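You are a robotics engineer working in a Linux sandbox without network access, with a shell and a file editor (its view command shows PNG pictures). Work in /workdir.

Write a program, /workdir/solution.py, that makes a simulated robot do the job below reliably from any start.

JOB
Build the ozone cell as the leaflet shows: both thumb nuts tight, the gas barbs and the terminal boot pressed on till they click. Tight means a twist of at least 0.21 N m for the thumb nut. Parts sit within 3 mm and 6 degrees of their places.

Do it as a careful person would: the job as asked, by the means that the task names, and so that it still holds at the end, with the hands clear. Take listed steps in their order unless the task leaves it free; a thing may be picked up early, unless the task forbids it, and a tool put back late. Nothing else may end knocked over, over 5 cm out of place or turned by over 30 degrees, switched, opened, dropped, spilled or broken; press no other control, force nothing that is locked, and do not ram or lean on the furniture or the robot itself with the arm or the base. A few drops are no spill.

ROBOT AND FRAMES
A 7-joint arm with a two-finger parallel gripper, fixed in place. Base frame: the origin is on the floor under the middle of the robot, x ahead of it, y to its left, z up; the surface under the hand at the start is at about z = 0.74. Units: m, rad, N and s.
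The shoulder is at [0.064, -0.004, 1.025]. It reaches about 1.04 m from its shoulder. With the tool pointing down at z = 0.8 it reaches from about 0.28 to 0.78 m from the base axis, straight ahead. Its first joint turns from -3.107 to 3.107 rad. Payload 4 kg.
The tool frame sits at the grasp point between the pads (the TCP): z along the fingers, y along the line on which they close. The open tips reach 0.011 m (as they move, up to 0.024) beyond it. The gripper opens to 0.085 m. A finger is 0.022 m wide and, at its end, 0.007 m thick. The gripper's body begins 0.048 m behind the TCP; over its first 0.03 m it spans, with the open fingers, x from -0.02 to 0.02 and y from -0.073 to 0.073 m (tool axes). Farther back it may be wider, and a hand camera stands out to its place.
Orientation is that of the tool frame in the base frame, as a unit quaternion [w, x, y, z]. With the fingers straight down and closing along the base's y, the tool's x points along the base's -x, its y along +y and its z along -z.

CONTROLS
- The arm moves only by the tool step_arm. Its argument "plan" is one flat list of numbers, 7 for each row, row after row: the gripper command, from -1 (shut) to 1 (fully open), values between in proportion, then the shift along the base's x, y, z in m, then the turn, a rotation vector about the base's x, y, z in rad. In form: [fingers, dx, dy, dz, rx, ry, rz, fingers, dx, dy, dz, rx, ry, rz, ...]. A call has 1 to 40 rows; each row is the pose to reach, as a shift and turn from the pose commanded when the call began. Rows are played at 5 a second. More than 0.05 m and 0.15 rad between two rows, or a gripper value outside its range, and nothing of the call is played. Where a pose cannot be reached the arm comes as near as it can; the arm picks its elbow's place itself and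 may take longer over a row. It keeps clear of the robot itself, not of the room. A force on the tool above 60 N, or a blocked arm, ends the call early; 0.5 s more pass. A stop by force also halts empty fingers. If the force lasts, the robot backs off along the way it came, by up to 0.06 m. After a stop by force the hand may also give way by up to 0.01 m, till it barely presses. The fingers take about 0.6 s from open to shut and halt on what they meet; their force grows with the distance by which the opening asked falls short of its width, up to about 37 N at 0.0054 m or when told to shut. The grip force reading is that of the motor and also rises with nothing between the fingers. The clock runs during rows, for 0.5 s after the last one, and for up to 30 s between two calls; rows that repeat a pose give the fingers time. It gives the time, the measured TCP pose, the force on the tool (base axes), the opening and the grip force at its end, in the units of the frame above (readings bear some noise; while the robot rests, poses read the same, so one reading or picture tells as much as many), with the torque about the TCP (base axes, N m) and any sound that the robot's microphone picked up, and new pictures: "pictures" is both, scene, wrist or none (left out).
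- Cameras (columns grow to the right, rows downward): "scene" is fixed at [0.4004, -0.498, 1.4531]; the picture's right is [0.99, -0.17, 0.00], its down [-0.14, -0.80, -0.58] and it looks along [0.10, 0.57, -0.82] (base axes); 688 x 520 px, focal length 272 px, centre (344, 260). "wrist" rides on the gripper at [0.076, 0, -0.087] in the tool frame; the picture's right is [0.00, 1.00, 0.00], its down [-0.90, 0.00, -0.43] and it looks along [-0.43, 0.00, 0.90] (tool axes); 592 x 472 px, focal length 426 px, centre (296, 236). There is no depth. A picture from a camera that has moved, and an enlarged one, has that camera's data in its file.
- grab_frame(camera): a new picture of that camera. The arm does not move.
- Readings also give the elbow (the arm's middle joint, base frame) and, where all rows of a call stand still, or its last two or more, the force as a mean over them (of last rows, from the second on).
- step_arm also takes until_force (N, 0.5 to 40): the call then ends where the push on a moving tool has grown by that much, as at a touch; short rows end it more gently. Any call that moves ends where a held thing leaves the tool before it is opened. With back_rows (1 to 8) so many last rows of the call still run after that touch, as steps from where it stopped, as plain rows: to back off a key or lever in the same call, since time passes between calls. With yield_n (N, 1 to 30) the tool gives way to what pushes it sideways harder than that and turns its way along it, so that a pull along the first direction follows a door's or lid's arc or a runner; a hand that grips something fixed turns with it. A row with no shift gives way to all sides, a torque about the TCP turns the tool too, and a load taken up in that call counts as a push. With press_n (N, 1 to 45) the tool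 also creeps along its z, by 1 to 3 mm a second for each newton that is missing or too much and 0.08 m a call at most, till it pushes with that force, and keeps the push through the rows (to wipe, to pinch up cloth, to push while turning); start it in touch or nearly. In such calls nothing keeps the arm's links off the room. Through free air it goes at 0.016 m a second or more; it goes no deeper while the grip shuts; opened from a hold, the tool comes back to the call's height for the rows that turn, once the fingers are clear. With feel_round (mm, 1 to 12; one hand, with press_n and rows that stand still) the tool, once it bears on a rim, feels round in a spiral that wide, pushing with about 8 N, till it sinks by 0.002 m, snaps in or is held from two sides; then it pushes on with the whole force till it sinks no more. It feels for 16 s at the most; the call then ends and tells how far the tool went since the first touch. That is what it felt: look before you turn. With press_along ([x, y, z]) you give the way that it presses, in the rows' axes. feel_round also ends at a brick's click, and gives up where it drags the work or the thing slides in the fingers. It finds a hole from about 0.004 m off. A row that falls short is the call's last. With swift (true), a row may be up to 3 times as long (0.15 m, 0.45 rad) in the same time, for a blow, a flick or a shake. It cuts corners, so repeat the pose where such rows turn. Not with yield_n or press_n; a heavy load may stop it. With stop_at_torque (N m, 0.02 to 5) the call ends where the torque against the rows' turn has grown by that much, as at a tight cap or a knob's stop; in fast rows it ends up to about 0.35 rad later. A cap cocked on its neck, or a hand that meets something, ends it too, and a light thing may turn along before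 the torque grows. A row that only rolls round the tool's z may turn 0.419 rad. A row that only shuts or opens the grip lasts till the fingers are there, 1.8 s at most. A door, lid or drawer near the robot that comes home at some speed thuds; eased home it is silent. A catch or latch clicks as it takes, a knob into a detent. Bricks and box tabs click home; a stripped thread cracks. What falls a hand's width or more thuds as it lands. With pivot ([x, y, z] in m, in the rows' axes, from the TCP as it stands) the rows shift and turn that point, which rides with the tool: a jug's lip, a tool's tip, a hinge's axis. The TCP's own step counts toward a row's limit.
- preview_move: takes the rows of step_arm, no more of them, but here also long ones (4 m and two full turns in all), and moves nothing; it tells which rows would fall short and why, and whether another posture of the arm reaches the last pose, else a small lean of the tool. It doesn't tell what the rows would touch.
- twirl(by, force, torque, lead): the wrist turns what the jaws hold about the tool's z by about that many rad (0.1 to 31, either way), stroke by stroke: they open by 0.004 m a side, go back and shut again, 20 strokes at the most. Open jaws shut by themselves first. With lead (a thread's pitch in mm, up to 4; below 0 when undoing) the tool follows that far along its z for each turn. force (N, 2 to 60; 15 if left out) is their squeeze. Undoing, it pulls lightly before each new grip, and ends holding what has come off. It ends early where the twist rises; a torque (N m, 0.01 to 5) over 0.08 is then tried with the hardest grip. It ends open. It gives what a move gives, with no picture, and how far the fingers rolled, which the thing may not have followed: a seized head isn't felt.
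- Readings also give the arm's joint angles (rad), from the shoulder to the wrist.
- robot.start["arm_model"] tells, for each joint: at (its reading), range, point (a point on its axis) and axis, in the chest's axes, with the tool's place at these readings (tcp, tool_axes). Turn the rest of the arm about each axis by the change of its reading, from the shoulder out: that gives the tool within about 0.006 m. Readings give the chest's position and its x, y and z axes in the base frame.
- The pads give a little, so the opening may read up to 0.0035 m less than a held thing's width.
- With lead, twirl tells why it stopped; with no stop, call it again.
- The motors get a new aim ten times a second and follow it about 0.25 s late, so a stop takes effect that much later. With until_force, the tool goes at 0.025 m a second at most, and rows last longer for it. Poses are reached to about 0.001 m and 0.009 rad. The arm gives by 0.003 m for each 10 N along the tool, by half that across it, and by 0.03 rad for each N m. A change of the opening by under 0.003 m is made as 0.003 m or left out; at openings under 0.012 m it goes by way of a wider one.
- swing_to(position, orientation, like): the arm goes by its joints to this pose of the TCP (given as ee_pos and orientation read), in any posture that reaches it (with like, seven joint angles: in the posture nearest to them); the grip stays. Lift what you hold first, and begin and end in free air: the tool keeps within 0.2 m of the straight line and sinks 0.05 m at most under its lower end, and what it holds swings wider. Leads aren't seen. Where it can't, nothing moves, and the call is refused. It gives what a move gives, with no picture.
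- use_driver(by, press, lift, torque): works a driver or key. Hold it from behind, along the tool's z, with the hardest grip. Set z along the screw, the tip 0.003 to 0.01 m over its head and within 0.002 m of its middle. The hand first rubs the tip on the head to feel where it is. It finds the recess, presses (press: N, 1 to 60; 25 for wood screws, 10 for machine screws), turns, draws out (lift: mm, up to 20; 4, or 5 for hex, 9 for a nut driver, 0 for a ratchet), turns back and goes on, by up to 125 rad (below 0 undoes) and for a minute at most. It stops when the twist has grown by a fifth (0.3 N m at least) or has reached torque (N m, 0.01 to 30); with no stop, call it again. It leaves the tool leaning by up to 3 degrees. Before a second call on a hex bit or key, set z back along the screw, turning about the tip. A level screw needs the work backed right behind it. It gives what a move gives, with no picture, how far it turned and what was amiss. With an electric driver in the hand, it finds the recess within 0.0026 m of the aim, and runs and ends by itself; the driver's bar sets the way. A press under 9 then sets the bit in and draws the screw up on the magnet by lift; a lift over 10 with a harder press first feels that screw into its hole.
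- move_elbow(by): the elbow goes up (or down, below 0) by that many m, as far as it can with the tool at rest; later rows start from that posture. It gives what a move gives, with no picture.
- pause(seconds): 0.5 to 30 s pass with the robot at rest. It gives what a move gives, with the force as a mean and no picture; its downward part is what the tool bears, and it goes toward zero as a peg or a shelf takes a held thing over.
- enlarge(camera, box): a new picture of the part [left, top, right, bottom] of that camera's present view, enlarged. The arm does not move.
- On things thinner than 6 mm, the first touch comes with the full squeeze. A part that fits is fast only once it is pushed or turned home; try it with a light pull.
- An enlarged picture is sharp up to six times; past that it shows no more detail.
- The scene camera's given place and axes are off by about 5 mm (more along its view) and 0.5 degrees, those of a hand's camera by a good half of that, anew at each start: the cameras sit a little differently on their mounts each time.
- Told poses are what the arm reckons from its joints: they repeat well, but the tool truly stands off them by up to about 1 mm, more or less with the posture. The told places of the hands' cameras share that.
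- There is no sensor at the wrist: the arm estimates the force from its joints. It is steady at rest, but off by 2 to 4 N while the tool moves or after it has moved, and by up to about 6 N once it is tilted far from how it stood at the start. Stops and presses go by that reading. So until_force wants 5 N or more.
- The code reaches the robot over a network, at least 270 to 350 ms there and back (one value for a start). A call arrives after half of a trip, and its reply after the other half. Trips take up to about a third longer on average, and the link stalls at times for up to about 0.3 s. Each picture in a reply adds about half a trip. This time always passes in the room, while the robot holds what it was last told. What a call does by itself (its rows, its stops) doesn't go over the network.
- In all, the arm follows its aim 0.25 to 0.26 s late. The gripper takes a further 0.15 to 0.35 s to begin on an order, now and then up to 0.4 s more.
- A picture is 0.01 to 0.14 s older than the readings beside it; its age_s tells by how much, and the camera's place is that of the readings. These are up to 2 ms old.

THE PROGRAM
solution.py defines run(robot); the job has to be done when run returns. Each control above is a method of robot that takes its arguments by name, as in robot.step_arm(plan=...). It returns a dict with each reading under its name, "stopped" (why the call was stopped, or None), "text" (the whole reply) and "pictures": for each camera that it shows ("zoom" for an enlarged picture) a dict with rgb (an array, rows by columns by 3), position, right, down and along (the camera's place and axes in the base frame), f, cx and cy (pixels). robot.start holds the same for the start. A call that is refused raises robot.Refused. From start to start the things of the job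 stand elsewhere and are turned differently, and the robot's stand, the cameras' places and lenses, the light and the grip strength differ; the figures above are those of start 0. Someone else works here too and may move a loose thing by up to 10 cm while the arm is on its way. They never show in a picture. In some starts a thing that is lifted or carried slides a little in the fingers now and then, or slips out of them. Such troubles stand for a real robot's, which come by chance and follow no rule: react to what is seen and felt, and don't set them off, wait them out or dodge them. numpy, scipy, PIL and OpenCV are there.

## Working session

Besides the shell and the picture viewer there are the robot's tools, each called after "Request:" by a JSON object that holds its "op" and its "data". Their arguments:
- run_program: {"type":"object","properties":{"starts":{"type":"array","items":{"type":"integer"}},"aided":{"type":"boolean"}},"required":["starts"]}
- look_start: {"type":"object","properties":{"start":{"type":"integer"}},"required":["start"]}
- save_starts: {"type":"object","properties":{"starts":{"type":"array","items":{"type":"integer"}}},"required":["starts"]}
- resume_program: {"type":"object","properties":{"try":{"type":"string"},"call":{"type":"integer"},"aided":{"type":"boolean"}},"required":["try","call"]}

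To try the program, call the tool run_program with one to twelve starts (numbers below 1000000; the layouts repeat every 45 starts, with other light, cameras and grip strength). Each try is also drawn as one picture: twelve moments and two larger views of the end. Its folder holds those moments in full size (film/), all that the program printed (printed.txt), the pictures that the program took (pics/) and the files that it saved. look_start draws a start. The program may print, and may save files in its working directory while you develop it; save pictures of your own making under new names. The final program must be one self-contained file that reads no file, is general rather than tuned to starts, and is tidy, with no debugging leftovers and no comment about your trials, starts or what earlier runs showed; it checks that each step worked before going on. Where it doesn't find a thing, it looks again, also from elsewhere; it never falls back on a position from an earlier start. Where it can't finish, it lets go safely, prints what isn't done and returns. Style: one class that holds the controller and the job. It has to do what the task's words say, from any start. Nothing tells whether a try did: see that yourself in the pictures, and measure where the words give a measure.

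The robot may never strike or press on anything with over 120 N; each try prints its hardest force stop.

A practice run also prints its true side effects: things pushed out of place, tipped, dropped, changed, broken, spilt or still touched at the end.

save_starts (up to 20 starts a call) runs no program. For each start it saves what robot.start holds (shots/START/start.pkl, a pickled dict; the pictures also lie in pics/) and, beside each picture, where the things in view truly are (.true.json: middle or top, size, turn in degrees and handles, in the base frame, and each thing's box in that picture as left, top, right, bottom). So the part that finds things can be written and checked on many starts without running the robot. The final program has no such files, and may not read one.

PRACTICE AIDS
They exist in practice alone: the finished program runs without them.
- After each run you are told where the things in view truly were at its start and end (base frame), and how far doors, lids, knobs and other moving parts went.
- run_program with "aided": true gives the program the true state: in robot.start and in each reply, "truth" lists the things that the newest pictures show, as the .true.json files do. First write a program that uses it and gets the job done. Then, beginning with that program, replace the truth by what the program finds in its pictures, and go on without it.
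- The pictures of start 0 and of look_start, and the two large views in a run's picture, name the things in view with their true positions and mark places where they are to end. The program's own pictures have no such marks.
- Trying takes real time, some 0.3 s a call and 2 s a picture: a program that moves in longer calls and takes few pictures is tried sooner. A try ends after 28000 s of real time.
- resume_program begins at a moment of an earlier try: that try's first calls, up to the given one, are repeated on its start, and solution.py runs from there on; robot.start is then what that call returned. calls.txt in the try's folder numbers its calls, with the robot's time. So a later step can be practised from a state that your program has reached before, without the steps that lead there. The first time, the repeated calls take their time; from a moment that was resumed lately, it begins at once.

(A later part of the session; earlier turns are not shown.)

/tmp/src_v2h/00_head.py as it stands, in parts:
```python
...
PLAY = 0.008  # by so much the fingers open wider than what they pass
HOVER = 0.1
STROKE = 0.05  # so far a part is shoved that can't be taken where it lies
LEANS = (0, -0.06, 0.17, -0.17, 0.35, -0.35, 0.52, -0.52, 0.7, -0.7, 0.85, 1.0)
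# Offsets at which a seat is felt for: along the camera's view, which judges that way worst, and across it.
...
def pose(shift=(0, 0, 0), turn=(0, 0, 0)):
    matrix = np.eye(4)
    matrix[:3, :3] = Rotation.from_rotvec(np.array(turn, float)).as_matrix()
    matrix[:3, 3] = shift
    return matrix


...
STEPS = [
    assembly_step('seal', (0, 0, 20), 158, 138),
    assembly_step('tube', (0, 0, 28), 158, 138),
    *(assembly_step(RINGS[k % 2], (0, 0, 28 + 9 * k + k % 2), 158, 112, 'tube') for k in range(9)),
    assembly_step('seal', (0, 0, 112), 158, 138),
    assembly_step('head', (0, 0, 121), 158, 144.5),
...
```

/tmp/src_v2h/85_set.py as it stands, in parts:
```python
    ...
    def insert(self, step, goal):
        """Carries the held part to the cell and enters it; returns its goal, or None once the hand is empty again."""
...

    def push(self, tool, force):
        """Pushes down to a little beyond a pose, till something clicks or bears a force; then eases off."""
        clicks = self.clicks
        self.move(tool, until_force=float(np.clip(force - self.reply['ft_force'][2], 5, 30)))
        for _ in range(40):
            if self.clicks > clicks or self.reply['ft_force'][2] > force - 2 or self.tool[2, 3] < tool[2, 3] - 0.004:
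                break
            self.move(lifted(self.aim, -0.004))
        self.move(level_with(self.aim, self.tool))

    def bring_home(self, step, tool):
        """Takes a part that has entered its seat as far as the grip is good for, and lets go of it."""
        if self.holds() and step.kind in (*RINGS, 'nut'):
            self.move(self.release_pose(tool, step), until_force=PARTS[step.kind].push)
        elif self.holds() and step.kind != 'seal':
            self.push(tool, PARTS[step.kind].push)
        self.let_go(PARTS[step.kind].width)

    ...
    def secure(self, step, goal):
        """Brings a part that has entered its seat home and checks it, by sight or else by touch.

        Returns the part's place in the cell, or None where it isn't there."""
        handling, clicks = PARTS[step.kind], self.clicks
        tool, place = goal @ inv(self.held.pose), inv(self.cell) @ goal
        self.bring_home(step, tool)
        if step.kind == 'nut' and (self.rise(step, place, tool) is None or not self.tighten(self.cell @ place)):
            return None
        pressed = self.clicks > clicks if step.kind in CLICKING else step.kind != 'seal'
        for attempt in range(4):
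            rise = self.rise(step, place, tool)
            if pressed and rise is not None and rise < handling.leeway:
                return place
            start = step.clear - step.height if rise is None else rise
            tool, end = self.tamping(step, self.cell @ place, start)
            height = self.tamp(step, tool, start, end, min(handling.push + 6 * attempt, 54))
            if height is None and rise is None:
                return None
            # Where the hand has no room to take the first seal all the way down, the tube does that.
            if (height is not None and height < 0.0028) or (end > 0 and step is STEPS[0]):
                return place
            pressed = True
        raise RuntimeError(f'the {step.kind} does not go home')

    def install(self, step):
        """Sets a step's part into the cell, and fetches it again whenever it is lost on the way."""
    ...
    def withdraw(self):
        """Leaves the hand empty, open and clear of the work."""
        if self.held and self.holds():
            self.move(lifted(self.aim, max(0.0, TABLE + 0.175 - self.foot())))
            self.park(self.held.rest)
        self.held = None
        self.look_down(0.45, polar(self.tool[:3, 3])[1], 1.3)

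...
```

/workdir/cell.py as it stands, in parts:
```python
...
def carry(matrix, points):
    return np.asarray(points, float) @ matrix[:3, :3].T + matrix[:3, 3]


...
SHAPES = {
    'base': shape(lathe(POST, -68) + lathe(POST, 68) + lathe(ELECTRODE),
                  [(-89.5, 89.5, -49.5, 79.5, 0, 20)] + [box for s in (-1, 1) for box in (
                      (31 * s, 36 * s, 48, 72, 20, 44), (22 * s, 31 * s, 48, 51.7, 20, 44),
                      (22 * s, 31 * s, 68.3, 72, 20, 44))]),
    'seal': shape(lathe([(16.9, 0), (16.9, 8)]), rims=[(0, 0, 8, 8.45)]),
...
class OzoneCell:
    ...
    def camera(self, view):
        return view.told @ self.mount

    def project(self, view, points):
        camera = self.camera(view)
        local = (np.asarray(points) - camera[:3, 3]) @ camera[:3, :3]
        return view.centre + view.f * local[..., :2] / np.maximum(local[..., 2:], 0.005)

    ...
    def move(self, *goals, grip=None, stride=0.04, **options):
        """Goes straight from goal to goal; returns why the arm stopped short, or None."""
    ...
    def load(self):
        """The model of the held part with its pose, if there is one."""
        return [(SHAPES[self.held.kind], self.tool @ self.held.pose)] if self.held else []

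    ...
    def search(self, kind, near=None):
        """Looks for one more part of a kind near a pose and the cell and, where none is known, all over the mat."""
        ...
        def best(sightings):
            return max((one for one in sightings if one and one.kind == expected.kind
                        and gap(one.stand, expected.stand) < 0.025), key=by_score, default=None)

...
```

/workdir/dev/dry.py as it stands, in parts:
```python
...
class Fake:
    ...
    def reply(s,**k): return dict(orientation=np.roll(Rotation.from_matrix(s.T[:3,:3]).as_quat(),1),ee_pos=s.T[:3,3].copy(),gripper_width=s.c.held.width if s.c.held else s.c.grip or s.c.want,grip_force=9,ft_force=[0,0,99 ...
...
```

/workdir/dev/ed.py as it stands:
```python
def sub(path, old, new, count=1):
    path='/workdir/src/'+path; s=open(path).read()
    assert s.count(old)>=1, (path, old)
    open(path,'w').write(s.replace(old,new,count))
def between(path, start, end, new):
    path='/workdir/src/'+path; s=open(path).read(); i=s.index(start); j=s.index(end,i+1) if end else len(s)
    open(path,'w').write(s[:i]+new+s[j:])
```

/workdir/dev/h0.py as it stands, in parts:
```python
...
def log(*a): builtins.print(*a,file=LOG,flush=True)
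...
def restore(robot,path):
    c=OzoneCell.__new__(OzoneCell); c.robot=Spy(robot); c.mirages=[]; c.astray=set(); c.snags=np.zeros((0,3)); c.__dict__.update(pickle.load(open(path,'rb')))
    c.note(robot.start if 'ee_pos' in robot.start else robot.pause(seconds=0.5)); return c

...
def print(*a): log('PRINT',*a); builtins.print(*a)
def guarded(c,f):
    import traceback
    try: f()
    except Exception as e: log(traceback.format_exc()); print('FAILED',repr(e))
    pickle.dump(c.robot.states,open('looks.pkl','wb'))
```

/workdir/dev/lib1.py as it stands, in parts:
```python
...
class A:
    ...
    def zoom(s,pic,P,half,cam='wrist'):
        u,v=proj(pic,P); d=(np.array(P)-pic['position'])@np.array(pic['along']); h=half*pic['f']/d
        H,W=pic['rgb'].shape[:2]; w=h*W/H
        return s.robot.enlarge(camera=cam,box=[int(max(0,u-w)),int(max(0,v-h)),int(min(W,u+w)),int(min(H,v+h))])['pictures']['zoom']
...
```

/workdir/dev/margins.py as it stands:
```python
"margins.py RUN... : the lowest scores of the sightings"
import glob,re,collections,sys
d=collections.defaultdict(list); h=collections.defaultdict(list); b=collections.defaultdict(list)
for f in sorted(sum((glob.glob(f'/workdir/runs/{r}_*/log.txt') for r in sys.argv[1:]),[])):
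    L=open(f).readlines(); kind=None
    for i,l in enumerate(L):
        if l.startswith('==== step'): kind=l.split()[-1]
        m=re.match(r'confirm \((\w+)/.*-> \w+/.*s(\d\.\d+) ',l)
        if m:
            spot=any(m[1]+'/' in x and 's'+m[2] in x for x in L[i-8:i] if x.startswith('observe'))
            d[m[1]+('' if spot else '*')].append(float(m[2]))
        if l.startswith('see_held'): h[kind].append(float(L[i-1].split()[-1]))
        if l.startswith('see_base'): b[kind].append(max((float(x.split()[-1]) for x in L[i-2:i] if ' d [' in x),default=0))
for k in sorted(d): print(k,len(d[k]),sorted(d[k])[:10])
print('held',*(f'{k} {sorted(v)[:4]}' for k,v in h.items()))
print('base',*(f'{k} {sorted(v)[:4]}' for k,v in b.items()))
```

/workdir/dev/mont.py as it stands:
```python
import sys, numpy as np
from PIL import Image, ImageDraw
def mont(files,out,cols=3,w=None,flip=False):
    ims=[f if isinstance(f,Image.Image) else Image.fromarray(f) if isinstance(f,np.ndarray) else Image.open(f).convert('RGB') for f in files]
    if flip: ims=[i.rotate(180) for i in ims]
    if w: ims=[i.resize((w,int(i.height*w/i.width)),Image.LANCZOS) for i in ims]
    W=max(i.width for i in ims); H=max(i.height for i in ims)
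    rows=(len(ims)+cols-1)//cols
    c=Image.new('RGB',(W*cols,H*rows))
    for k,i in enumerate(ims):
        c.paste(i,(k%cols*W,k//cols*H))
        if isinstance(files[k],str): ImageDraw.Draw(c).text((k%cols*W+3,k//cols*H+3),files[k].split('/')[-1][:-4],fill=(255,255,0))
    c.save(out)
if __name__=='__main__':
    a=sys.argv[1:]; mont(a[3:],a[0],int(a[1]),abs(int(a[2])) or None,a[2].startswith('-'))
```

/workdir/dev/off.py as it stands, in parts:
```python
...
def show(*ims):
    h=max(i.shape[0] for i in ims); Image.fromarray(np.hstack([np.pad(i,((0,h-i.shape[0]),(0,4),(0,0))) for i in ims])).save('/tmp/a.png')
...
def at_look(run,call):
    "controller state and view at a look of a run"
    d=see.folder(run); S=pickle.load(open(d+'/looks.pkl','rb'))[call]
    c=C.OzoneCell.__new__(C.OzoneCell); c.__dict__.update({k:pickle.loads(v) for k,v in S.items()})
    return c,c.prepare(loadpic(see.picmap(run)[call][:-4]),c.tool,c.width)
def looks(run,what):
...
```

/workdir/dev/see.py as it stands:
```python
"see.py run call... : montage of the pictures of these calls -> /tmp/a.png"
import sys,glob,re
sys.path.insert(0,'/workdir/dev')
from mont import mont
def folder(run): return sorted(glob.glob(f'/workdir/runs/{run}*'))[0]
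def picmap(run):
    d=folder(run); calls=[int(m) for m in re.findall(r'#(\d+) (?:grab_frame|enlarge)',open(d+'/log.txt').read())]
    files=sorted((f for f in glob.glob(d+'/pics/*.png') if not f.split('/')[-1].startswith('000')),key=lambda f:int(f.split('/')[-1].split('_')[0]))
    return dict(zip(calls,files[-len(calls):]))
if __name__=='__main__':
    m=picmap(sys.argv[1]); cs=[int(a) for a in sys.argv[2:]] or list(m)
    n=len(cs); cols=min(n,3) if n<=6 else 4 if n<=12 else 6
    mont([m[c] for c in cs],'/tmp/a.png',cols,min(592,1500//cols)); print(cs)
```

```bash
cd /workdir; sed -n '/#139 /,$p' runs/038_start98/log.txt | grep -v "^      " | cut -c1-130 | head -70; echo ------; sed -n '/#55 /,/#66 /p' runs/038_start90/log.txt | cut -c1-150; sed -n '/#92 /,/==== step 1/p' runs/038_start90/log.txt | cut -c1-150; grep -c "passed its limit" runs/03[38]_*/log.txt | grep -v ":0"
```

```text
   #139 step_arm 1r  t 233.4 [606.  -51.7 831.3] F [-4.  0.  4.] w 0.0196 0.9 stopped in row 1: the force on the tool passed its l
   #140 step_arm 1r  t 234.5 [605.9 -51.7 831.2] F [-6.  1. 10.] w 0.0196 0.5   
   #141 step_arm 1r  t 235.5 [605.8 -51.6 831. ] F [-8.  1. 16.] w 0.0196 0.4   
   #142 step_arm 1r  t 236.6 [605.6 -51.6 830.8] F [-10.   1.  22.] w 0.0196 0.5   
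   #143 step_arm 1r  t 237.7 [605.5 -51.7 830.6] F [-14.   2.  30.] w 0.02 1.0   
   #144 step_arm 1r  t 238.7 [605.4 -51.6 830.1] F [-16.   2.  35.] w 0.02 1.5   
   #145 step_arm 1r  t 239.8 [605.3 -51.5 829.5] F [-18.   2.  41.] w 0.02 2.3   
   #146 step_arm 1r  t 240.9 [605.3 -51.5 828.7] F [-20.   2.  46.] w 0.0205 2.4   
   #147 step_arm 1r  t 242.0 [605.2 -51.3 827.9] F [-22.   2.  51.] w 0.0205 2.8   
   #148 step_arm 1r  t 243.2 [605.  -51.2 827.5] F [-4. -1.  5.] w 0.0196 0.4 stopped in row 1: the force on the tool passed its l
   #149 step_arm 1r  t 244.3 [605.4 -51.4 827.3] F [-4. -0. 10.] w 0.02 0.9   
   #150 step_arm 1r  t 245.4 [605.2 -51.4 827.1] F [-8.  0. 17.] w 0.02 0.7   
   #151 step_arm 1r  t 246.4 [605.5 -51.5 827.3] F [-2. -0.  6.] w 0.02 0.5   
push (T[605.4 -54.4 792.4] 54) -> None 0.1s
   #152 step_arm 1r  t 247.6 [606.6 -52.  828.6] F [ 1. -1. -2.] w 0.0196 0.1   
   #153 step_arm 1r  t 249.0 [606.4 -51.9 830.5] F [ 1. -1. -2.] w 0.0275 0.0   
   #154 step_arm 3r  t 251.3 [605.8 -51.1 948.2] F [-0.  0. -3.] w 0.0275 0.0   
tamp (seal T[605.4 -54.4 792.4] 0.0629 0 54) -> 0.0348 0.1s
   #155 step_arm 1r  t 253.7 [606.  -51.3 949.4] F [-0. -1. -3.] w 0.0429 0.1   
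   #156 swing_to   t 255.8 [577.1 -45.6 950.6] F [ 1. -2. -3.] w 0.0425 0.1   
   #157 grab_frame
see_base (view [1]) -> True 0.1s
rise (seal T[ 0. -0. 20.] T[605.4 -54.4 792.4]) -> 0.0362 0.6s
tamping (seal T[617.2 -57.9 760.6] 0.0362) -> (T[605.7 -54.5 792.5] 0) 0.6s
   #158 step_arm 1r  t 259.0 [577.1 -45.7 950.4] F [ 1. -2. -3.] w 0.0275 0.0   
   #159 step_arm 1r  t 260.1 [577.7 -46.1 951.1] F [-1. -1. -2.] w 0.0275 0.0   
   #160 step_arm 1r  t 261.2 [606.7 -55.3 950.1] F [-0. -2. -2.] w 0.0275 0.1   
   #161 step_arm 3r {'until_force': 8} t 266.6 [606.2 -54.8 837.1] F [ 0. -0.  0.] w 0.0275 0.1   
   #162 step_arm 1r  t 268.1 [606.  -54.5 837.2] F [ 0. -1.  0.] w 0.0196 0.1   
   #163 step_arm 2r {'until_force': 30.0} t 270.3 [606.5 -54.8 829.2] F [ 2.  0. -2.] w 0.0196 0.1 stopped in row 2: FORCE;  
   #164 step_arm 1r  t 271.4 [605.9 -54.6 828.6] F [-1. -2.  4.] w 0.0196 0.4   
   #165 step_arm 1r  t 272.5 [605.8 -54.5 828.5] F [-4. -1. 10.] w 0.0196 0.0   
   #166 step_arm 1r  t 273.6 [605.6 -54.5 828.4] F [-7. -1. 16.] w 0.0196 0.3   
   #167 step_arm 1r  t 274.7 [605.5 -54.5 828.1] F [-9. -1. 22.] w 0.0196 0.4   
   #168 step_arm 1r  t 275.8 [605.4 -54.3 827.6] F [-12.  -1.  29.] w 0.02 1.7   
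   #169 step_arm 1r  t 276.9 [605.5 -54.2 826.9] F [-16.   0.  34.] w 0.02 1.9   
   #170 step_arm 1r  t 278.0 [605.4 -54.2 826.2] F [-18.   1.  41.] w 0.0205 2.7   
   #171 step_arm 1r  t 279.0 [605.2 -54.3 825. ] F [-19.   3.  45.] w 0.0205 2.8   
   #172 step_arm 1r  t 280.4 [606.9 -54.8 820.4] F [ 2.  0. -0.] w 0.0196 0.1 stopped in row 1: the force on the tool passed its l
   #173 step_arm 1r  t 281.4 [605.9 -54.  817.7] F [-0. -1.  1.] w 0.0196 0.1   
   #174 step_arm 1r  t 282.5 [606.  -54.  817.6] F [-4.  0.  7.] w 0.0196 0.0   
   #175 step_arm 1r  t 283.6 [605.8 -53.9 817.5] F [-4. -0. 13.] w 0.0196 0.3   
   #176 step_arm 1r  t 284.7 [605.7 -53.8 817.3] F [-8.  0. 20.] w 0.0196 0.2   
   #177 step_arm 1r  t 285.8 [605.6 -53.7 816.9] F [-10.   1.  26.] w 0.0196 0.7   
   #178 step_arm 1r  t 286.9 [605.5 -53.6 816.5] F [-12.   0.  32.] w 0.02 1.9   
   #179 step_arm 1r  t 287.9 [605.3 -53.4 815.9] F [-14.   1.  38.] w 0.02 1.6   
   #180 step_arm 1r  t 289.0 [605.3 -53.5 815.2] F [-16.   1.  43.] w 0.02 2.1   
   #181 step_arm 1r  t 290.1 [605.1 -53.6 814.1] F [-19.   1.  48.] w 0.0205 2.8   
   #182 step_arm 1r  t 291.2 [605.  -53.5 813. ] F [-21.   2.  53.] w 0.0205 3.2   
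   #183 step_arm 1r  t 292.4 [605.9 -53.2 810.4] F [-2. -1.  1.] w 0.0196 0.1 stopped in row 1: the force on the tool passed its l
push (T[605.7 -54.5 792.5] 54) -> None 0.0s
   #184 step_arm 1r  t 293.4 [605.8 -53.1 813. ] F [ 2. -0. -3.] w 0.0196 0.1   
   #185 step_arm 1r  t 294.9 [605.9 -53.2 813.2] F [ 2. -0. -3.] w 0.0275 0.0   
   #186 step_arm 4r  t 297.3 [606.2 -54.2 949.3] F [ 1.  0. -3.] w 0.0275 0.0   
tamp (seal T[605.7 -54.5 792.5] 0.0362 0 54) -> 0.0177 0.1s
PRINT The cell is not finished, as the seal does not go home. Not done: seal, tube, disc, spacer, disc, spacer, disc, spacer, disc
   #187 step_arm 1r  t 300.1 [606.4 -53.  950. ] F [ 1. -0. -2.] w 0.0851 0.0   
   #188 swing_to   t 306.1 [ 476.4  -41.1 1188.3] F [ 2.  1. -2.] w 0.0851 0.1   
   #189 grab_frame
------
   #55 step_arm 1r  t 117.8 [ 597.2 -101.7  881.5] F [-7.  0. 25.] w 0.0204 1.2   
   #56 step_arm 1r  t 118.9 [ 597.  -101.9  873.8] F [-5. -1. 19.] w 0.0204 1.0   
   #57 step_arm 1r  t 119.9 [ 597.1 -101.9  871.1] F [-3. -1. 19.] w 0.0204 0.7   
   #58 step_arm 1r  t 120.9 [ 597.2 -101.8  869.4] F [-7. -0. 24.] w 0.0204 1.5   
   #59 step_arm 1r  t 121.9 [ 597.1 -101.7  862.3] F [-4. -1. 20.] w 0.0204 1.2   
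   #60 step_arm 1r  t 123.0 [ 597.2 -101.7  860.8] F [-6. -0. 23.] w 0.0204 1.3   
   #61 step_arm 1r  t 124.0 [ 597.4 -101.9  857.5] F [-24.  -1.  41.] w 0.0204 1.3   
   #62 step_arm 1r  t 125.0 [ 597.2 -101.5  856.2] F [-1. -1.  4.] w 0.02 0.0   
push (T[ 597.3 -101.1  792. ] 42) -> None 0.0s
   #63 step_arm 1r  t 126.0 [ 597.  -101.8  860.4] F [-1. -1.  2.] w 0.02 0.0   
   #64 step_arm 1r  t 127.4 [ 597.1 -101.7  860.5] F [-1. -1.  2.] w 0.0281 0.2   
   #65 step_arm 3r  t 129.6 [ 597.3 -100.4  948. ] F [-1. -1.  2.] w 0.0281 0.0   
tamp (seal T[ 597.3 -101.1  792. ] 0.111 0 42) -> 0.0646 0.1s
   #66 step_arm 1r  t 131.8 [ 598.  -101.2  948.9] F [-1. -1.  2.] w 0.0422 0.0   
   #92 step_arm 1r  t 164.7 [ 598.2 -102.   798.7] F [-9.  0. 28.] w 0.0204 1.8   
   #93 step_arm 1r  t 165.9 [ 598.7 -101.9  793.4] F [-1. -1.  2.] w 0.02 0.1 stopped in row 1: the force on the tool passed its limit at 85 N (the re
   #94 step_arm 1r  t 166.9 [ 598.6 -102.   793.3] F [-4. -1.  8.] w 0.02 0.0   
   #95 step_arm 1r  t 167.9 [ 598.5 -102.   793.2] F [-7. -1. 15.] w 0.02 0.0   
   #96 step_arm 1r  t 169.0 [ 598.4 -102.1  793. ] F [-9. -0. 22.] w 0.0204 0.3   
   #97 step_arm 1r  t 170.0 [ 598.3 -102.1  792.9] F [-11.  -0.  27.] w 0.0204 1.3   
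   #98 step_arm 1r  t 171.0 [ 598.3 -102.2  792.7] F [-14.  -0.  34.] w 0.0204 1.6   
   #99 step_arm 1r  t 172.1 [ 598.2 -102.3  792.6] F [-18.  -0.  41.] w 0.0207 1.6   
   #100 step_arm 1r  t 174.1 [ 598.5 -103.4  792.4] F [-18.  -1.  47.] w 0.0211 2.5   
   #101 step_arm 1r  t 175.4 [ 598.8 -102.3  793.3] F [-1. -1.  3.] w 0.02 0.0 stopped in row 1: the held thing left the tool; the commanded pose is n
push (T[ 597.8 -100.7  792.1] 48) -> None 0.1s
   #102 step_arm 1r  t 176.4 [ 598.4 -102.2  797.3] F [-1. -1.  0.] w 0.02 0.1   
   #103 step_arm 1r  t 177.8 [ 598.7 -102.3  797.4] F [-1. -1.  0.] w 0.0281 0.0   
   #104 step_arm 4r  t 180.2 [ 599.5 -101.8  948.3] F [-1. -0.  2.] w 0.0281 0.1   
tamp (seal T[ 597.8 -100.7  792.1] 0.063 0 48) -> 0.00139 0.1s
secure (seal T[608.9 -98.7 760.1]) -> T[ 0.  0. 20.] 2.5s
install (seal) -> None 4.3s
==== step 1 tube
runs/038_start90/log.txt:1
runs/038_start98/log.txt:7
```

```bash
cd /workdir; python3 - <<'E'
# per run: first seal tamping profile
import glob,re
for f in sorted(glob.glob('runs/03[238]_*/log.txt')+glob.glob('runs/026_*/log.txt')):
    s=open(f).read()
    for k in (0,11):
        m=re.search(rf'==== step {k} seal(.*?)(==== step|\Z)',s,re.S)
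        if not m: continue
        t=m[1]; F=[]; 
        for seg in re.findall(r'tamping \(.*?\ntamp \(.*?\n',t,re.S):
            rows=re.findall(r'\[\s*\S+\s+\S+\s+(\S+?)\s*\] F \[\s*(\S+?)\s+(\S+?)\s+(\S+?)\s*\]',seg)
            F.append(f"{len(rows)}c")
        tam=re.findall(r'tamp \(seal \S+.*?\] (\S+) (\S+) (\S+)\) -> (\S+)',t)
        ent=re.findall(r"until_force': 18\}.*?(\d+\.\d?)\s*\] F \[.*?(\S+)\] w \S+ (\S+)",t)
        print(f[5:-8],k,F,[(a,d) for a,b,c,d in tam],ent[-1:] ,t.count('passed its limit') or '',end=' || ')
    print()
E
```

```text
026_start10 0 ['15c'] [('0.104', '0.00116')] [('889.', '12.', '35.2')]  || 026_start10 11 ['15c'] [('0.0124', '0.00133')] [('888.8', '11.', '34.9')]  || 
026_start12 0 ['19c'] [('0.108', '0.00208')] [('892.2', '-3.', '42.7')]  || 026_start12 11 ['16c'] [('0.0133', '0.00124')] [('890.', '13.', '41.6')]  || 
026_start2 0 ['15c'] [('0.103', '0.000273')] [('890.2', '10.', '29.9')]  || 026_start2 11 ['15c'] [('0.0159', '0.000638')] [('892.6', '18.', '31.1')]  || 
026_start4 0 ['17c'] [('0.102', '0.000158')] [('888.4', '8.', '38.0')]  || 026_start4 11 ['16c'] [('0.0182', '0.000842')] [('894.8', '19.', '38.5')]  || 
026_start5 0 ['45c'] [('0.111', '0.00184')] [('897.1', '1.', '43.2')]  || 026_start5 11 ['17c'] [('0.0134', '0.000971')] [('890.', '10.', '43.4')]  || 
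026_start6 0 ['38c'] [('0.107', '0.00162')] [('891.4', '15.', '34.6')]  || 026_start6 11 ['15c'] [('0.0119', '0.00106')] [('888.5', '11.', '34.7')]  || 
026_start7 0 ['44c'] [('0.107', '0.00185')] [('892.1', '12.', '36.5')]  || 026_start7 11 ['17c'] [('0.0152', '0.00142')] [('894.1', '13.', '35.6')]  || 
026_start9 0 ['18c'] [('0.105', '0.00169')] [('890.1', '12.', '28.5')]  || 026_start9 11 ['17c'] [('0.0171', '0.000895')] [('893.4', '17.', '28.9')]  || 
032_start48 0 ['18c'] [('0.105', '0.000963')] [('889.7', '7.', '41.6')]  || 032_start48 11 ['18c'] [('0.0116', '0.00084')] [('888.4', '5.', '41.8')]  || 
032_start50 0 ['24c'] [('0.11', '0.00026')] [('895.2', '-3.', '40.9')]  || 
032_start53 0 ['16c'] [('0.104', '0.00139')] [('890.9', '11.', '43.4')]  || 
032_start59 0 ['16c'] [('0.101', '0.000659')] [('886.5', '8.', '30.6')]  || 032_start59 11 ['16c'] [('0.01', '0.000814')] [('886.1', '7.', '29.6')]  || 
032_start60 0 ['39c'] [('0.107', '0.00049')] [('892.3', '16.', '36.6')]  || 
032_start61 0 ['35c'] [('0.105', '-2.54e-05')] [('891.8', '11.', '33.7')]  || 032_start61 11 ['17c'] [('0.0107', '-0.000224')] [('887.4', '5.', '33.0')]  || 
032_start63 0 ['18c', '41c'] [('0.112', '0.108'), ('0.104', '0.000914')] [('890.9', '-1.', '37.4')]  || 032_start63 11 ['18c'] [('0.0187', '3.96e-05')] [('895.5', '14.', '36.7')]  || 
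032_start97 0 ['26c', '44c'] [('0.108', '0.0925'), ('0.0906', '0.000792')] [('894.7', '16.', '34.5')] 2 || 032_start97 11 ['16c'] [('0.0139', '0.000885')] [('891.8', '9.', '34.2')]  || 
033_start20 0 ['15c'] [('0.103', '0.000868')] [('888.', '11.', '30.4')]  || 033_start20 11 ['16c'] [('0.0167', '0.000698')] [('892.3', '18.', '30.7')]  || 
033_start21 0 ['17c'] [('0.101', '0.00112')] [('887.', '6.', '36.4')]  || 033_start21 11 ['16c'] [('0.0117', '0.000799')] [('888.3', '9.', '36.0')]  || 
033_start22 0 ['18c'] [('0.11', '0.000536')] [('896.1', '-1.', '29.3')]  || 033_start22 11 ['16c'] [('0.0108', '0.000748')] [('887.2', '6.', '29.2')]  || 
033_start23 0 ['16c'] [('0.106', '0.00171')] [('890.9', '11.', '33.0')]  || 033_start23 11 ['17c'] [('0.0163', '0.00299')] [('893.2', '-4.', '32.8')]  || 
033_start24 0 ['19c'] [('0.102', '0.00132')] [('887.4', '6.', '41.5')]  || 033_start24 11 ['18c'] [('0.0229', '0.00189')] [('900.2', '-1.', '40.3')]  || 
033_start25 0 ['18c'] [('0.103', '0.000813')] [('888.4', '8.', '33.6')]  || 033_start25 11 ['17c'] [('0.0194', '-0.000466')] [('896.3', '-1.', '33.2')]  || 

033_start27 0 ['18c'] [('0.109', '0.000737')] [('894.1', '-4.', '29.7')]  || 033_start27 11 ['16c'] [('0.0124', '0.000777')] [('888.9', '8.', '29.8')]  || 
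033_start28 0 ['17c'] [('0.103', '0.000601')] [('888.6', '10.', '36.3')]  || 033_start28 11 ['16c'] [('0.0199', '0.00228')] [('896.8', '-5.', '36.4')]  || 
033_start29 0 ['44c'] [('0.11', '-6.9e-05')] [('894.7', '-0.', '36.6')]  || 033_start29 11 ['17c'] [('0.0204', '-6.69e-05')] [('896.3', '-1.', '37.3')]  || 
033_start30 0 ['16c'] [('0.107', '0.000616')] [('892.5', '14.', '39.2')]  || 033_start30 11 ['17c'] [('0.0175', '0.000511')] [('894.7', '16.', '40.0')]  || 
033_start31 0 ['45c'] [('0.11', '0.000847')] [('896.8', '1.', '35.7')]  || 033_start31 11 ['17c'] [('0.0192', '0.00143')] [('895.9', '2.', '36.4')]  || 
038_start100 0 ['15c'] [('0.104', '0.00129')] [('888.4', '10.', '34.8')]  || 038_start100 11 ['16c'] [('0.0112', '0.000712')] [('888.', '7.', '34.7')]  || 
038_start21 0 ['17c'] [('0.0999', '0.00099')] [('884.8', '8.', '36.4')]  || 038_start21 11 ['16c'] [('0.0124', '0.00138')] [('888.1', '6.', '36.7')]  || 
038_start26 0 ['17c'] [('0.106', '0.000994')] [('891.3', '13.', '37.3')]  || 038_start26 11 ['16c'] [('0.0163', '0.00149')] [('892.8', '13.', '36.7')]  || 
038_start90 0 ['25c', '36c'] [('0.111', '0.0646'), ('0.063', '0.00139')] [('895.8', '2.', '32.1')] 1 || 038_start90 11 ['16c'] [('0.0195', '0.00169')] [('895.4', '0.', '32.6')]  || 
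038_start91 0 ['17c'] [('0.109', '0.00109')] [('894.6', '-4.', '33.3')]  || 038_start91 11 ['16c'] [('0.0158', '0.000635')] [('892.1', '15.', '33.4')]  || 
038_start92 0 ['16c'] [('0.102', '0.000898')] [('887.9', '10.', '40.3')]  || 038_start92 11 ['15c'] [('0.0114', '0.000834')] [('888.', '9.', '40.9')]  || 
038_start93 0 ['19c'] [('0.104', '-0.00016')] [('890.3', '6.', '27.8')]  || 038_start93 11 ['18c'] [('0.0123', '-8e-05')] [('887.9', '7.', '28.0')]  || 
038_start94 0 ['18c'] [('0.102', '0.00112')] [('887.9', '5.', '40.4')]  || 038_start94 11 ['17c'] [('0.0128', '0.00101')] [('889.', '7.', '41.4')]  || 
038_start95 0 ['18c'] [('0.107', '0.00089')] [('891.5', '14.', '31.3')]  || 038_start95 11 ['16c'] [('0.017', '0.000984')] [('892.6', '17.', '31.7')]  || 
038_start96 0 ['17c'] [('0.107', '0.000945')] [('892.1', '14.', '29.8')]  || 038_start96 11 ['15c'] [('0.0165', '0.00114')] [('893.', '17.', '29.9')]  || 
038_start98 0 ['29c', '19c', '50c', '29c'] [('0.11', '0.0766'), ('0.0758', '0.0707'), ('0.0629', '0.0348'), ('0.0362', '0.0177')] [('897.4', '18.', '39.9')] 7 || 
038_start99 0 ['18c'] [('0.11', '0.00105')] [('895.2', '-2.', '37.9')]  || 038_start99 11 ['17c'] [('0.0135', '0.00125')] [('889.9', '12.', '37.9')]  || 
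```

```bash
cd /workdir; python3 - <<'E'
import sys; sys.path.insert(0,'dev')
from ed import *
between('85_set.py',"    def push(self, tool, force):","    def bring_home",'''    def push(self, tool, force):
        """Pushes down to a little beyond a pose, till something clicks or bears a force; then eases off.

        A loaded arm pushes sideways too, which would jam the part, so it gives way to the force across."""
        clicks = self.clicks
        self.move(tool, until_force=float(np.clip(force - self.reply['ft_force'][2], 5, 30)))
        for _ in range(60):
            *across, down = self.reply['ft_force']
            if self.clicks > clicks or down > force - 2 or self.tool[2, 3] < tool[2, 3] - 0.004:
                break
            self.move(pose((*(GIVE * (across - np.clip(across, -2, 2))), -0.004)) @ self.aim)
        self.move(pose((self.tool - self.aim)[:3, 3]) @ self.aim)

''')
sub('00_head.py',"HOVER = 0.1\n","HOVER = 0.1\nGIVE = 0.00035  # so far a pushing hand gives way for each N across\n")
sub('85_set.py',"""            # Where the hand has no room to take the first seal all the way down, the tube does that.
            if (height is not None and height < 0.0028) or (end > 0 and step is STEPS[0]):""","""            # Where the fingers can't take the first seal all the way down, the tube does that.
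            if (height is not None and height < 0.0028) or (step is STEPS[0] and (end > 0 or attempt == 2)):""")
E
cat > dev/at.sh <<'X'
#!/bin/bash
# at.sh RUN STEP [LAST] : harness that resumes at the beginning of a step; prints the call to resume at
cat > /tmp/t4.py <<E
def run(robot):
    c=restore(robot,'/workdir/runs/$1/state_step$2.pkl')
    def job():
        for step in STEPS[$2:${3:-$2}+1]: c.install(step)
        c.withdraw()
    guarded(c,job)
E
/workdir/build.sh /workdir/dev/h0.py /tmp/t4.py; grep "saved step$2 " /workdir/runs/$1/log.txt
X
chmod +x dev/at.sh; dev/at.sh 038_start98 0 1
```

```text
== saved step0 at call 22
```

Request:
{"op": "resume_program", "data": {"try": "038_start98", "call": 22, "aided": false}}

```text
start 98: the program ran to its end; ended at 218 s after 99 calls; force stops 0; side effects: none; picture: runs/039_start98/film.png
truly, at the start (base frame, m): cell base middle [0.601, -0.053, 0.819], turned 79.0 degrees; tube seal middle [0.621, 0.527, 0.744], turned 138.0 degrees; tube seal middle [0.611, 0.202, 0.744], turned -6.0 degrees; ceramic tube middle [0.422, -0.413, 0.782], turned 142.0 degrees; cooling disc middle [0.464, 0.14, 0.745], turned 148.0 degrees; cell spacer middle [0.446, 0.417, 0.744], turned -1.0 degrees; cooling disc middle [0.707, 0.307, 0.745], turned -173.0 degrees; cell spacer middle [0.553, 0.096, 0.744], turned 50.0 degrees; cooling disc middle [0.693, 0.133, 0.745], turned 130.0 degrees; cell spacer middle [0.699, 0.542, 0.744], turned -154.0 degrees; cooling disc middle [0.639, 0.397, 0.745], turned -6.0 degrees; cell spacer middle [0.616, 0.299, 0.744], turned -68.0 degrees; cooling disc middle [0.533, 0.354, 0.745], turned -163.0 degrees; cell head middle [0.502, -0.236, 0.75], turned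 177.0 degrees; cell fan middle [0.463, -0.323, 0.77], turned -109.0 degrees; thumb nut middle [0.633, -0.478, 0.747], turned 10.0 degrees
truly, at the end (base frame, m): cell base middle [0.601, -0.053, 0.819], turned 79.0 degrees; tube seal middle [0.616, -0.056, 0.765], turned 45.0 degrees; tube seal middle [0.611, 0.202, 0.744], turned -6.0 degrees; ceramic tube middle [0.616, -0.057, 0.811], turned -138.0 degrees; cooling disc middle [0.464, 0.14, 0.745], turned 148.0 degrees; cell spacer middle [0.446, 0.417, 0.744], turned -1.0 degrees; cooling disc middle [0.707, 0.307, 0.745], turned -173.0 degrees; cell spacer middle [0.553, 0.096, 0.744], turned 50.0 degrees; cooling disc middle [0.693, 0.133, 0.745], turned 130.0 degrees; cell spacer middle [0.699, 0.542, 0.744], turned -154.0 degrees; cooling disc middle [0.639, 0.397, 0.745], turned -6.0 degrees; cell spacer middle [0.616, 0.299, 0.744], turned -68.0 degrees; cooling disc middle [0.533, 0.354, 0.745], turned -163.0 degrees; cell head middle [0.502, -0.236, 0.75], turned 177.0 degrees; cell fan middle [0.463, -0.323, 0.77], turned -109.0 degrees; thumb nut middle [0.633, -0.478, 0.747], turned 10.0 degrees
```

```bash
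cd /workdir; sed -n '/^tamping/,/==== step 1/p' runs/039_start98/log.txt | cut -c1-110
```

```text
tamping (seal T[616.5 -57.4 760.2] 0.111) -> (T[604.9 -54.  792. ] 0) 0.5s
   #29 step_arm 1r  t 106.6 [584.2 -51.5 944.8] F [ 1. -1. -2.] w 0.0275 0.1   
   #30 swing_to   t 111.5 [577.1 -45.5 950.7] F [ 0. -2. -1.] w 0.0275 0.0   
   #31 step_arm 1r  t 112.5 [605.6 -54.9 950.3] F [-0. -1. -2.] w 0.0275 0.0   
   #32 step_arm 1r {'until_force': 8} t 115.0 [605.7 -54.  911.1] F [ 2.  0. -1.] w 0.0275 0.1   
   #33 step_arm 1r  t 116.5 [605.6 -54.1 911.1] F [ 2.  0. -1.] w 0.0196 0.1   
   #34 step_arm 3r {'until_force': 30.0} t 118.8 [605.6 -53.6 902.6] F [-2. -1.  2.] w 0.0196 0.2 stopped in r
   #35 step_arm 1r  t 119.9 [605.9 -53.6 902.6] F [-4. -1.  8.] w 0.0196 0.1   
   #36 step_arm 1r  t 120.9 [605.6 -53.6 902.5] F [-4. -1. 14.] w 0.0196 0.5   
   #37 step_arm 1r  t 122.0 [605.5 -53.5 902.4] F [-7. -0. 20.] w 0.0196 0.6   
   #38 step_arm 1r  t 123.1 [605.3 -53.5 902.1] F [-6.  1. 24.] w 0.0196 0.3   
   #39 step_arm 1r  t 124.2 [605.1 -53.6 901.8] F [-5.  2. 28.] w 0.0196 0.0   
   #40 step_arm 1r  t 125.3 [604.7 -53.5 901.2] F [-4.  2. 33.] w 0.0196 0.2   
   #41 step_arm 1r  t 126.4 [603.4 -53.2 887.9] F [-1.  1. 18.] w 0.0196 0.3   
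   #42 step_arm 1r  t 127.5 [603.5 -53.2 883.4] F [-2.  2. 19.] w 0.0196 0.5   
   #43 step_arm 1r  t 128.6 [603.6 -53.3 879.2] F [-0.  2. 19.] w 0.0196 0.1   
   #44 step_arm 1r  t 129.7 [603.3 -53.1 874.6] F [ 0. -1. 20.] w 0.0196 0.1   
   #45 step_arm 1r  t 130.8 [603.4 -52.9 870.7] F [-1.  1. 18.] w 0.0196 0.1   
   #46 step_arm 1r  t 131.8 [603.5 -53.1 866.8] F [-1.  2. 17.] w 0.0196 1.0   
   #47 step_arm 1r  t 132.9 [603.5 -53.1 862.6] F [-0.  1. 18.] w 0.0196 0.2   
   #48 step_arm 1r  t 134.0 [603.7 -53.4 859. ] F [-0. -0. 18.] w 0.0196 0.7   
   #49 step_arm 1r  t 135.1 [603.7 -53.  854.4] F [-1.  1. 20.] w 0.0196 0.6   
   #50 step_arm 1r  t 136.1 [603.5 -53.1 850.7] F [ 1.  1. 16.] w 0.0196 0.1   
   #51 step_arm 1r  t 137.3 [603.6 -53.2 846.4] F [-0. -0. 17.] w 0.0196 0.3   
   #52 step_arm 1r  t 138.4 [603.6 -53.2 842.1] F [-0. -0. 19.] w 0.0196 0.5   
   #53 step_arm 1r  t 139.4 [603.5 -53.3 838.1] F [-0.  1. 17.] w 0.0196 0.7   
   #54 step_arm 1r  t 140.5 [603.6 -53.2 834.5] F [-2.  0. 18.] w 0.0196 0.7   
   #55 step_arm 1r  t 141.6 [603.4 -52.9 830.4] F [-1. -1. 19.] w 0.0196 1.1   
   #56 step_arm 1r  t 142.7 [603.7 -53.1 826. ] F [-2.  2. 17.] w 0.0196 0.5   
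   #57 step_arm 1r  t 143.7 [603.5 -53.  822.2] F [-1.  1. 18.] w 0.0196 0.6   
   #58 step_arm 1r  t 144.8 [603.6 -53.2 817.8] F [ 0. -1. 17.] w 0.0196 0.7   
   #59 step_arm 1r  t 145.8 [603.5 -53.1 813.7] F [ 0. -1. 18.] w 0.0196 0.5   
   #60 step_arm 1r  t 146.9 [603.5 -53.2 810. ] F [-1.  1. 17.] w 0.0196 0.6   
   #61 step_arm 1r  t 148.0 [603.7 -53.2 806. ] F [-2. -0. 19.] w 0.0196 0.5   
   #62 step_arm 1r  t 149.1 [603.8 -53.1 801.9] F [-3. -0. 18.] w 0.0196 0.6   
   #63 step_arm 1r  t 150.2 [603.6 -53.  799.1] F [ 0.  1. 20.] w 0.0196 0.3   
   #64 step_arm 1r  t 151.3 [604.3 -53.3 793.9] F [ 4. -2. 16.] w 0.0196 0.3   
   #65 step_arm 1r  t 152.4 [604.3 -53.4 793.4] F [-1. -1. 23.] w 0.0196 0.3   
   #66 step_arm 1r  t 153.5 [604.1 -53.4 793.2] F [-3. -1. 30.] w 0.0196 0.1   
   #67 step_arm 1r  t 154.6 [604.  -53.3 793.1] F [-6.  0. 37.] w 0.0196 0.1   
   #68 step_arm 1r  t 155.7 [603.8 -53.3 793. ] F [-6.  1. 43.] w 0.0196 0.5   
   #69 step_arm 1r  t 156.8 [605.1 -53.5 793.9] F [2. 0. 2.] w 0.0196 0.4   
push (T[604.9 -54.  792. ] 42) -> None 0.1s
   #70 step_arm 1r  t 157.9 [602.9 -54.  795.6] F [ 1. -0. -2.] w 0.0196 0.0   
   #71 step_arm 1r  t 159.7 [603.4 -54.  796.1] F [ 1. -0. -2.] w 0.0275 0.0   
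   #72 step_arm 4r  t 162.1 [603.5 -54.7 948.6] F [ 0. -1. -3.] w 0.0275 0.0   
tamp (seal T[604.9 -54.  792. ] 0.111 0 42) -> 0.00156 0.1s
secure (seal T[616.4 -57.2 760.1]) -> T[ 0. -0. 20.] 1.2s
install (seal) -> None 5.7s
==== step 1 tube
```

```bash
cd /workdir; python3 dev/margins.py 038; for d in runs/038_*; do echo "$d: $(grep -E '^(====|take .*False|confirm .*None|search|rake|park|find_cell|enter .*None|secure .*None|see_held.*False|see_base.*False|recover)|REFUSED' $d/log.txt | awk '/^====/{s=$3 $4;next}{printf "%s:%s ", s, $1}')"; done
```

```text
barb 26 [1.43, 1.43, 1.44, 1.45, 1.45, 1.46, 1.47, 1.47, 1.48, 1.48]
boot 11 [1.57, 1.6, 1.64, 1.64, 1.65, 1.65, 1.66, 1.67, 1.68, 1.69]
disc 57 [1.74, 1.74, 1.76, 1.77, 1.77, 1.77, 1.79, 1.79, 1.79, 1.8]
fan 11 [1.7, 1.76, 1.8, 1.81, 1.81, 1.83, 1.83, 1.84, 1.85, 1.85]
head 10 [1.71, 1.72, 1.74, 1.75, 1.78, 1.79, 1.8, 1.81, 1.81, 1.85]
head* 1 [1.45]
nut 22 [1.41, 1.49, 1.51, 1.51, 1.52, 1.53, 1.54, 1.54, 1.54, 1.57]
seal 24 [1.78, 1.78, 1.79, 1.79, 1.81, 1.81, 1.82, 1.82, 1.82, 1.83]
spacer 45 [1.55, 1.57, 1.6, 1.6, 1.6, 1.61, 1.62, 1.62, 1.64, 1.65]
tube 11 [1.74, 1.86, 1.88, 1.88, 1.91, 1.92, 1.92, 1.92, 1.92, 1.92]
held seal [0.63, 0.64, 0.66, 0.67] tube [0.7, 0.8, 0.85, 0.86] disc [0.71, 0.72, 0.73, 0.75] spacer [0.57, 0.63, 0.63, 0.65] head [0.7, 0.72, 0.72, 0.73] nut [0.56, 0.63, 0.64, 0.66] boot [0.65, 0.74, 0.76, 0.77] barb [0.72, 0.75, 0.76, 0.78] fan [0.87, 0.87, 0.9, 0.93]
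base seal [0.63, 0.66, 0.68, 0.68] tube [0.68, 0.68, 0.7, 0.71] disc [0.66, 0.66, 0.66, 0.67] spacer [0.67, 0.67, 0.67, 0.67] head [0.66, 0.66, 0.67, 0.67] nut [0.58, 0.59, 0.59, 0.6] boot [0.59, 0.61, 0.61, 0.62] barb [0.53, 0.56, 0.6, 0.62] fan [0.56, 0.57, 0.58, 0.59]
runs/038_start100: 15boot:#375 15boot:#377 15boot:#380 
runs/038_start21: 12head:#285 12head:#287 12head:see_base 16barb:park 16barb:park 
runs/038_start26: 2disc:search 2disc:recover 3spacer:take 16barb:#468 17barb:park 
runs/038_start90: 
runs/038_start91: 17barb:park 17barb:#460 17barb:#461 
runs/038_start92: 2disc:take 2disc:confirm 2disc:search 15boot:#398 
runs/038_start93: 
runs/038_start94: 1tube:#68 1tube:#69 1tube:#70 1tube:#72 1tube:#74 1tube:#75 1tube:#77 15boot:#395 
runs/038_start95: 
runs/038_start96: 
runs/038_start98: 0seal:take 0seal:confirm 
runs/038_start99: 
```

```bash
cd /workdir; ls runs | head -30; ls runs/00[1-5]*/pics | head -80; ls pics | head
```

```text
002_start0
003_start0
004_start0
005_start3
006_start0
007_start1
008_start1
008_start12
008_start15
008_start17
008_start2
008_start4
008_start5
008_start8
009_start2
010_start2
011_start2
012_start2
013_start2
014_start2
015_start2
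016_start2
017_start2
018_start0
018_start3
019_start3
020_start3
021_start3
022_start3
023_start0
runs/002_start0/pics:
000_scene.json
000_scene.png
000_wrist.json
000_wrist.png
001_zoom.json
001_zoom.png
002_zoom.json
002_zoom.png
003_zoom.json
003_zoom.png

runs/003_start0/pics:
000_scene.json
000_scene.png
000_wrist.json
000_wrist.png
001_scene.json
001_scene.png
001_wrist.json
001_wrist.png
002_zoom.json
002_zoom.png
003_zoom.json
003_zoom.png
004_zoom.json
004_zoom.png
005_zoom.json
005_zoom.png
006_zoom.json
006_zoom.png
007_zoom.json
007_zoom.png
008_zoom.json
008_zoom.png
009_zoom.json
009_zoom.png
010_zoom.json
010_zoom.png

runs/004_start0/pics:
000_scene.json
000_scene.png
000_wrist.json
000_wrist.png
001_wrist.json
001_wrist.png
002_zoom.json
002_zoom.png
003_zoom.json
003_zoom.png
005_zoom.json
005_zoom.png
006_wrist.json
006_wrist.png
007_zoom.json
007_zoom.png
010_wrist.json
010_wrist.png
011_zoom.json
011_zoom.png
012_zoom.json
012_zoom.png
013_zoom.json
013_zoom.png
016_wrist.json
016_wrist.png
017_zoom.json
017_zoom.png
018_wrist.json
018_wrist.png
020_zoom.json
020_zoom.png
021_wrist.json
021_wrist.png
022_zoom.json
022_zoom.png
023_wrist.json
023_wrist.png
024_zoom.json
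```

```bash
cd /workdir; python3 - <<'E'
import sys,glob; sys.path.insert(0,'dev')
from mont import mont
mont(sorted(glob.glob('runs/003_start0/pics/*zoom.png')),'/tmp/a.png',3,520)
from off import *
import see
fs=[]
for run in ('038_start91','038_start92','038_start93','038_start94','038_start95','038_start96'):
    m=see.picmap(run); fs.append(m[[c for k,c in looks(run,'confirm') if k=='fan'][-1]])
mont(fs,'/tmp/b.png',3,500)
E
```

```text
(no output)
```

View /tmp/a.png

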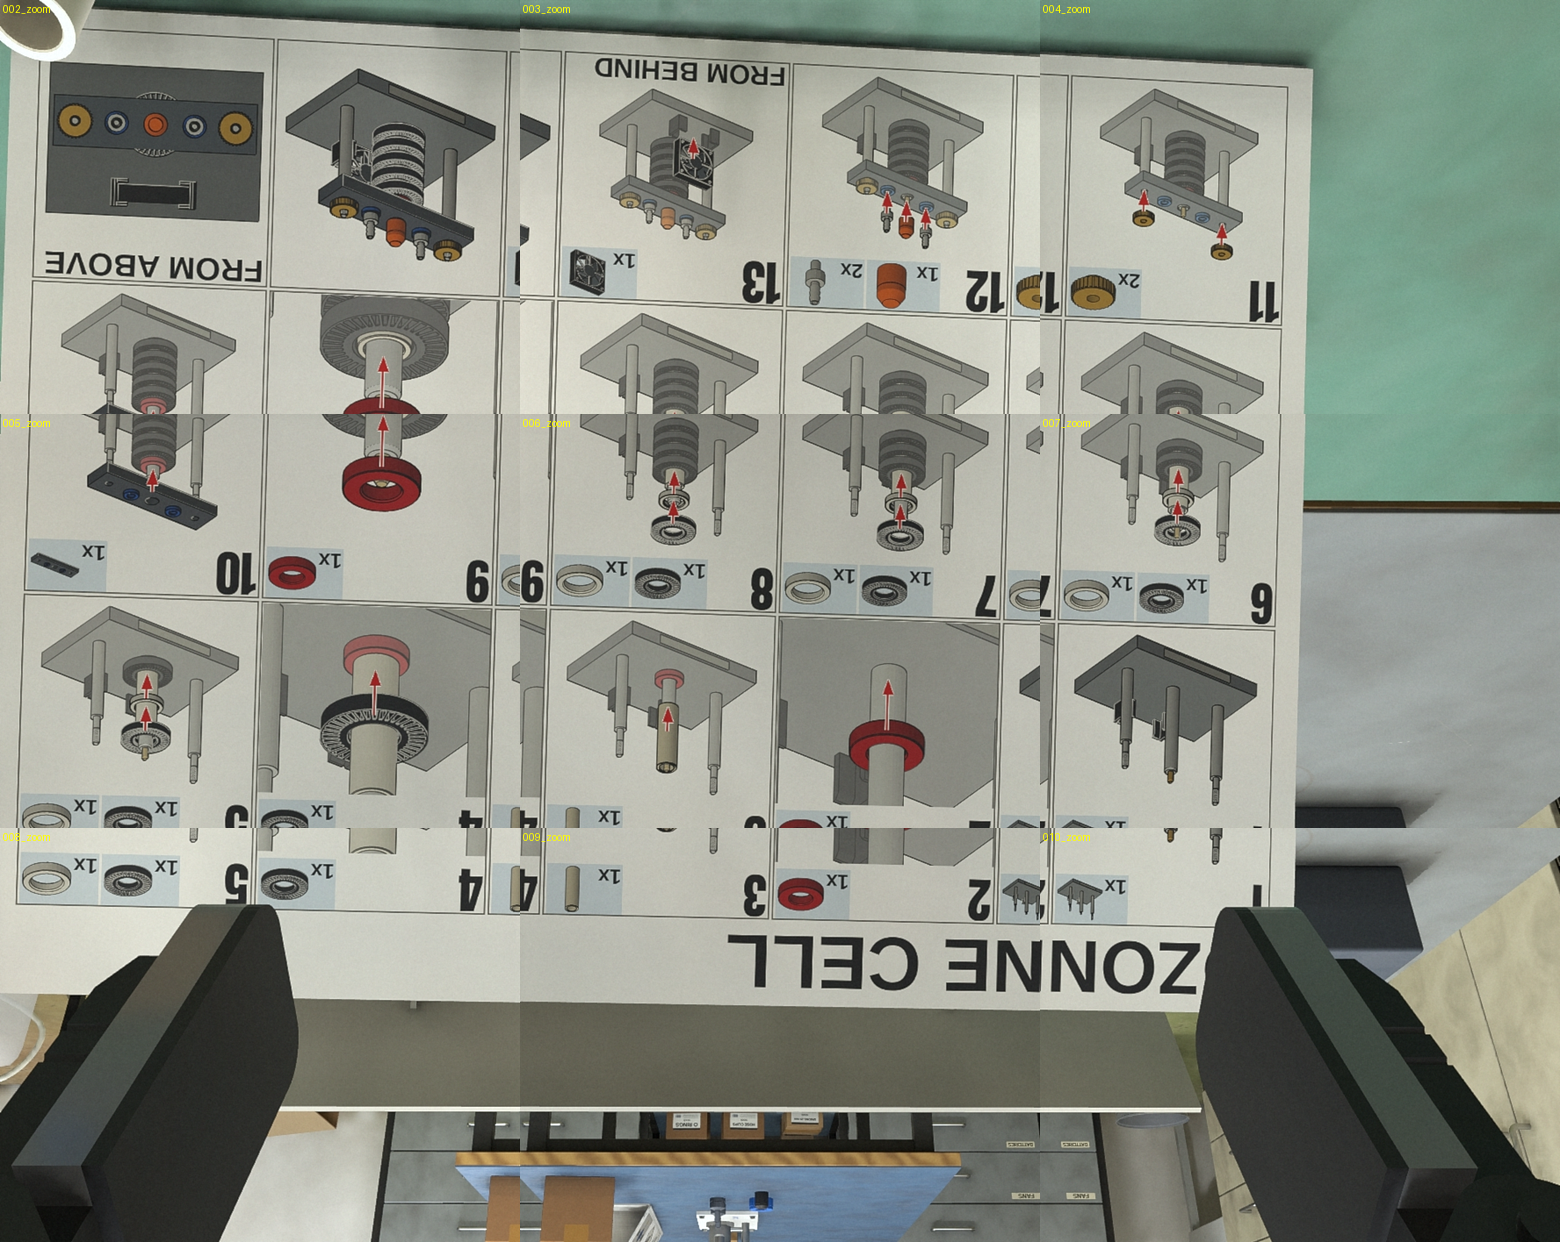

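```bash
cd /workdir; python3 - <<'E'
import sys,glob; sys.path.insert(0,'dev')
from off import *
import see
ims=[]
for run in ('038_start91','038_start92','038_start94','038_start96'):
    S=pickle.load(open(see.folder(run)+'/looks.pkl','rb')); best={1:(0,None),-1:(0,None)}
    fan=[t for t in pickle.loads(S[sorted(S)[14]]['things']) if t.kind=='fan'][0]
    last=[c for k,c in looks(run,'confirm') if k=='fan'][-1]
    for call in sorted(S):
        if call>last: break
        c,v=at_look(run,call); eye=carry(inv(fan.pose),c.camera(v)[:3,3])-(0,0,0.03); px=c.project(v,carry(fan.pose,SHAPES['fan'].corners))
        if px.min()<0 or px[:,0].max()>592 or px[:,1].max()>400: continue
        q=abs(eye[0])/norm(eye)**3; s=int(np.sign(eye[0]))
        if q>best[s][0]:
            face=c.project(v,carry(fan.pose,[(s*.0075,-s*.034,.064),(s*.0075,s*.034,.064),(s*.0075,s*.034,-.004),(s*.0075,-s*.034,-.004)]))
            H=cv2.getPerspectiveTransform(np.float32(face),np.float32([[0,0],[180,0],[180,180],[0,180]])); best[s]=(q,cv2.warpPerspective(np.uint8(255*(v.rgb/255)**0.55),H,(180,180),flags=cv2.INTER_CUBIC))
    ims+=[b[1] if b[1] is not None else np.zeros((180,180,3),np.uint8) for b in best.values()]
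show(*ims)
E
```

```text
(no output)
```

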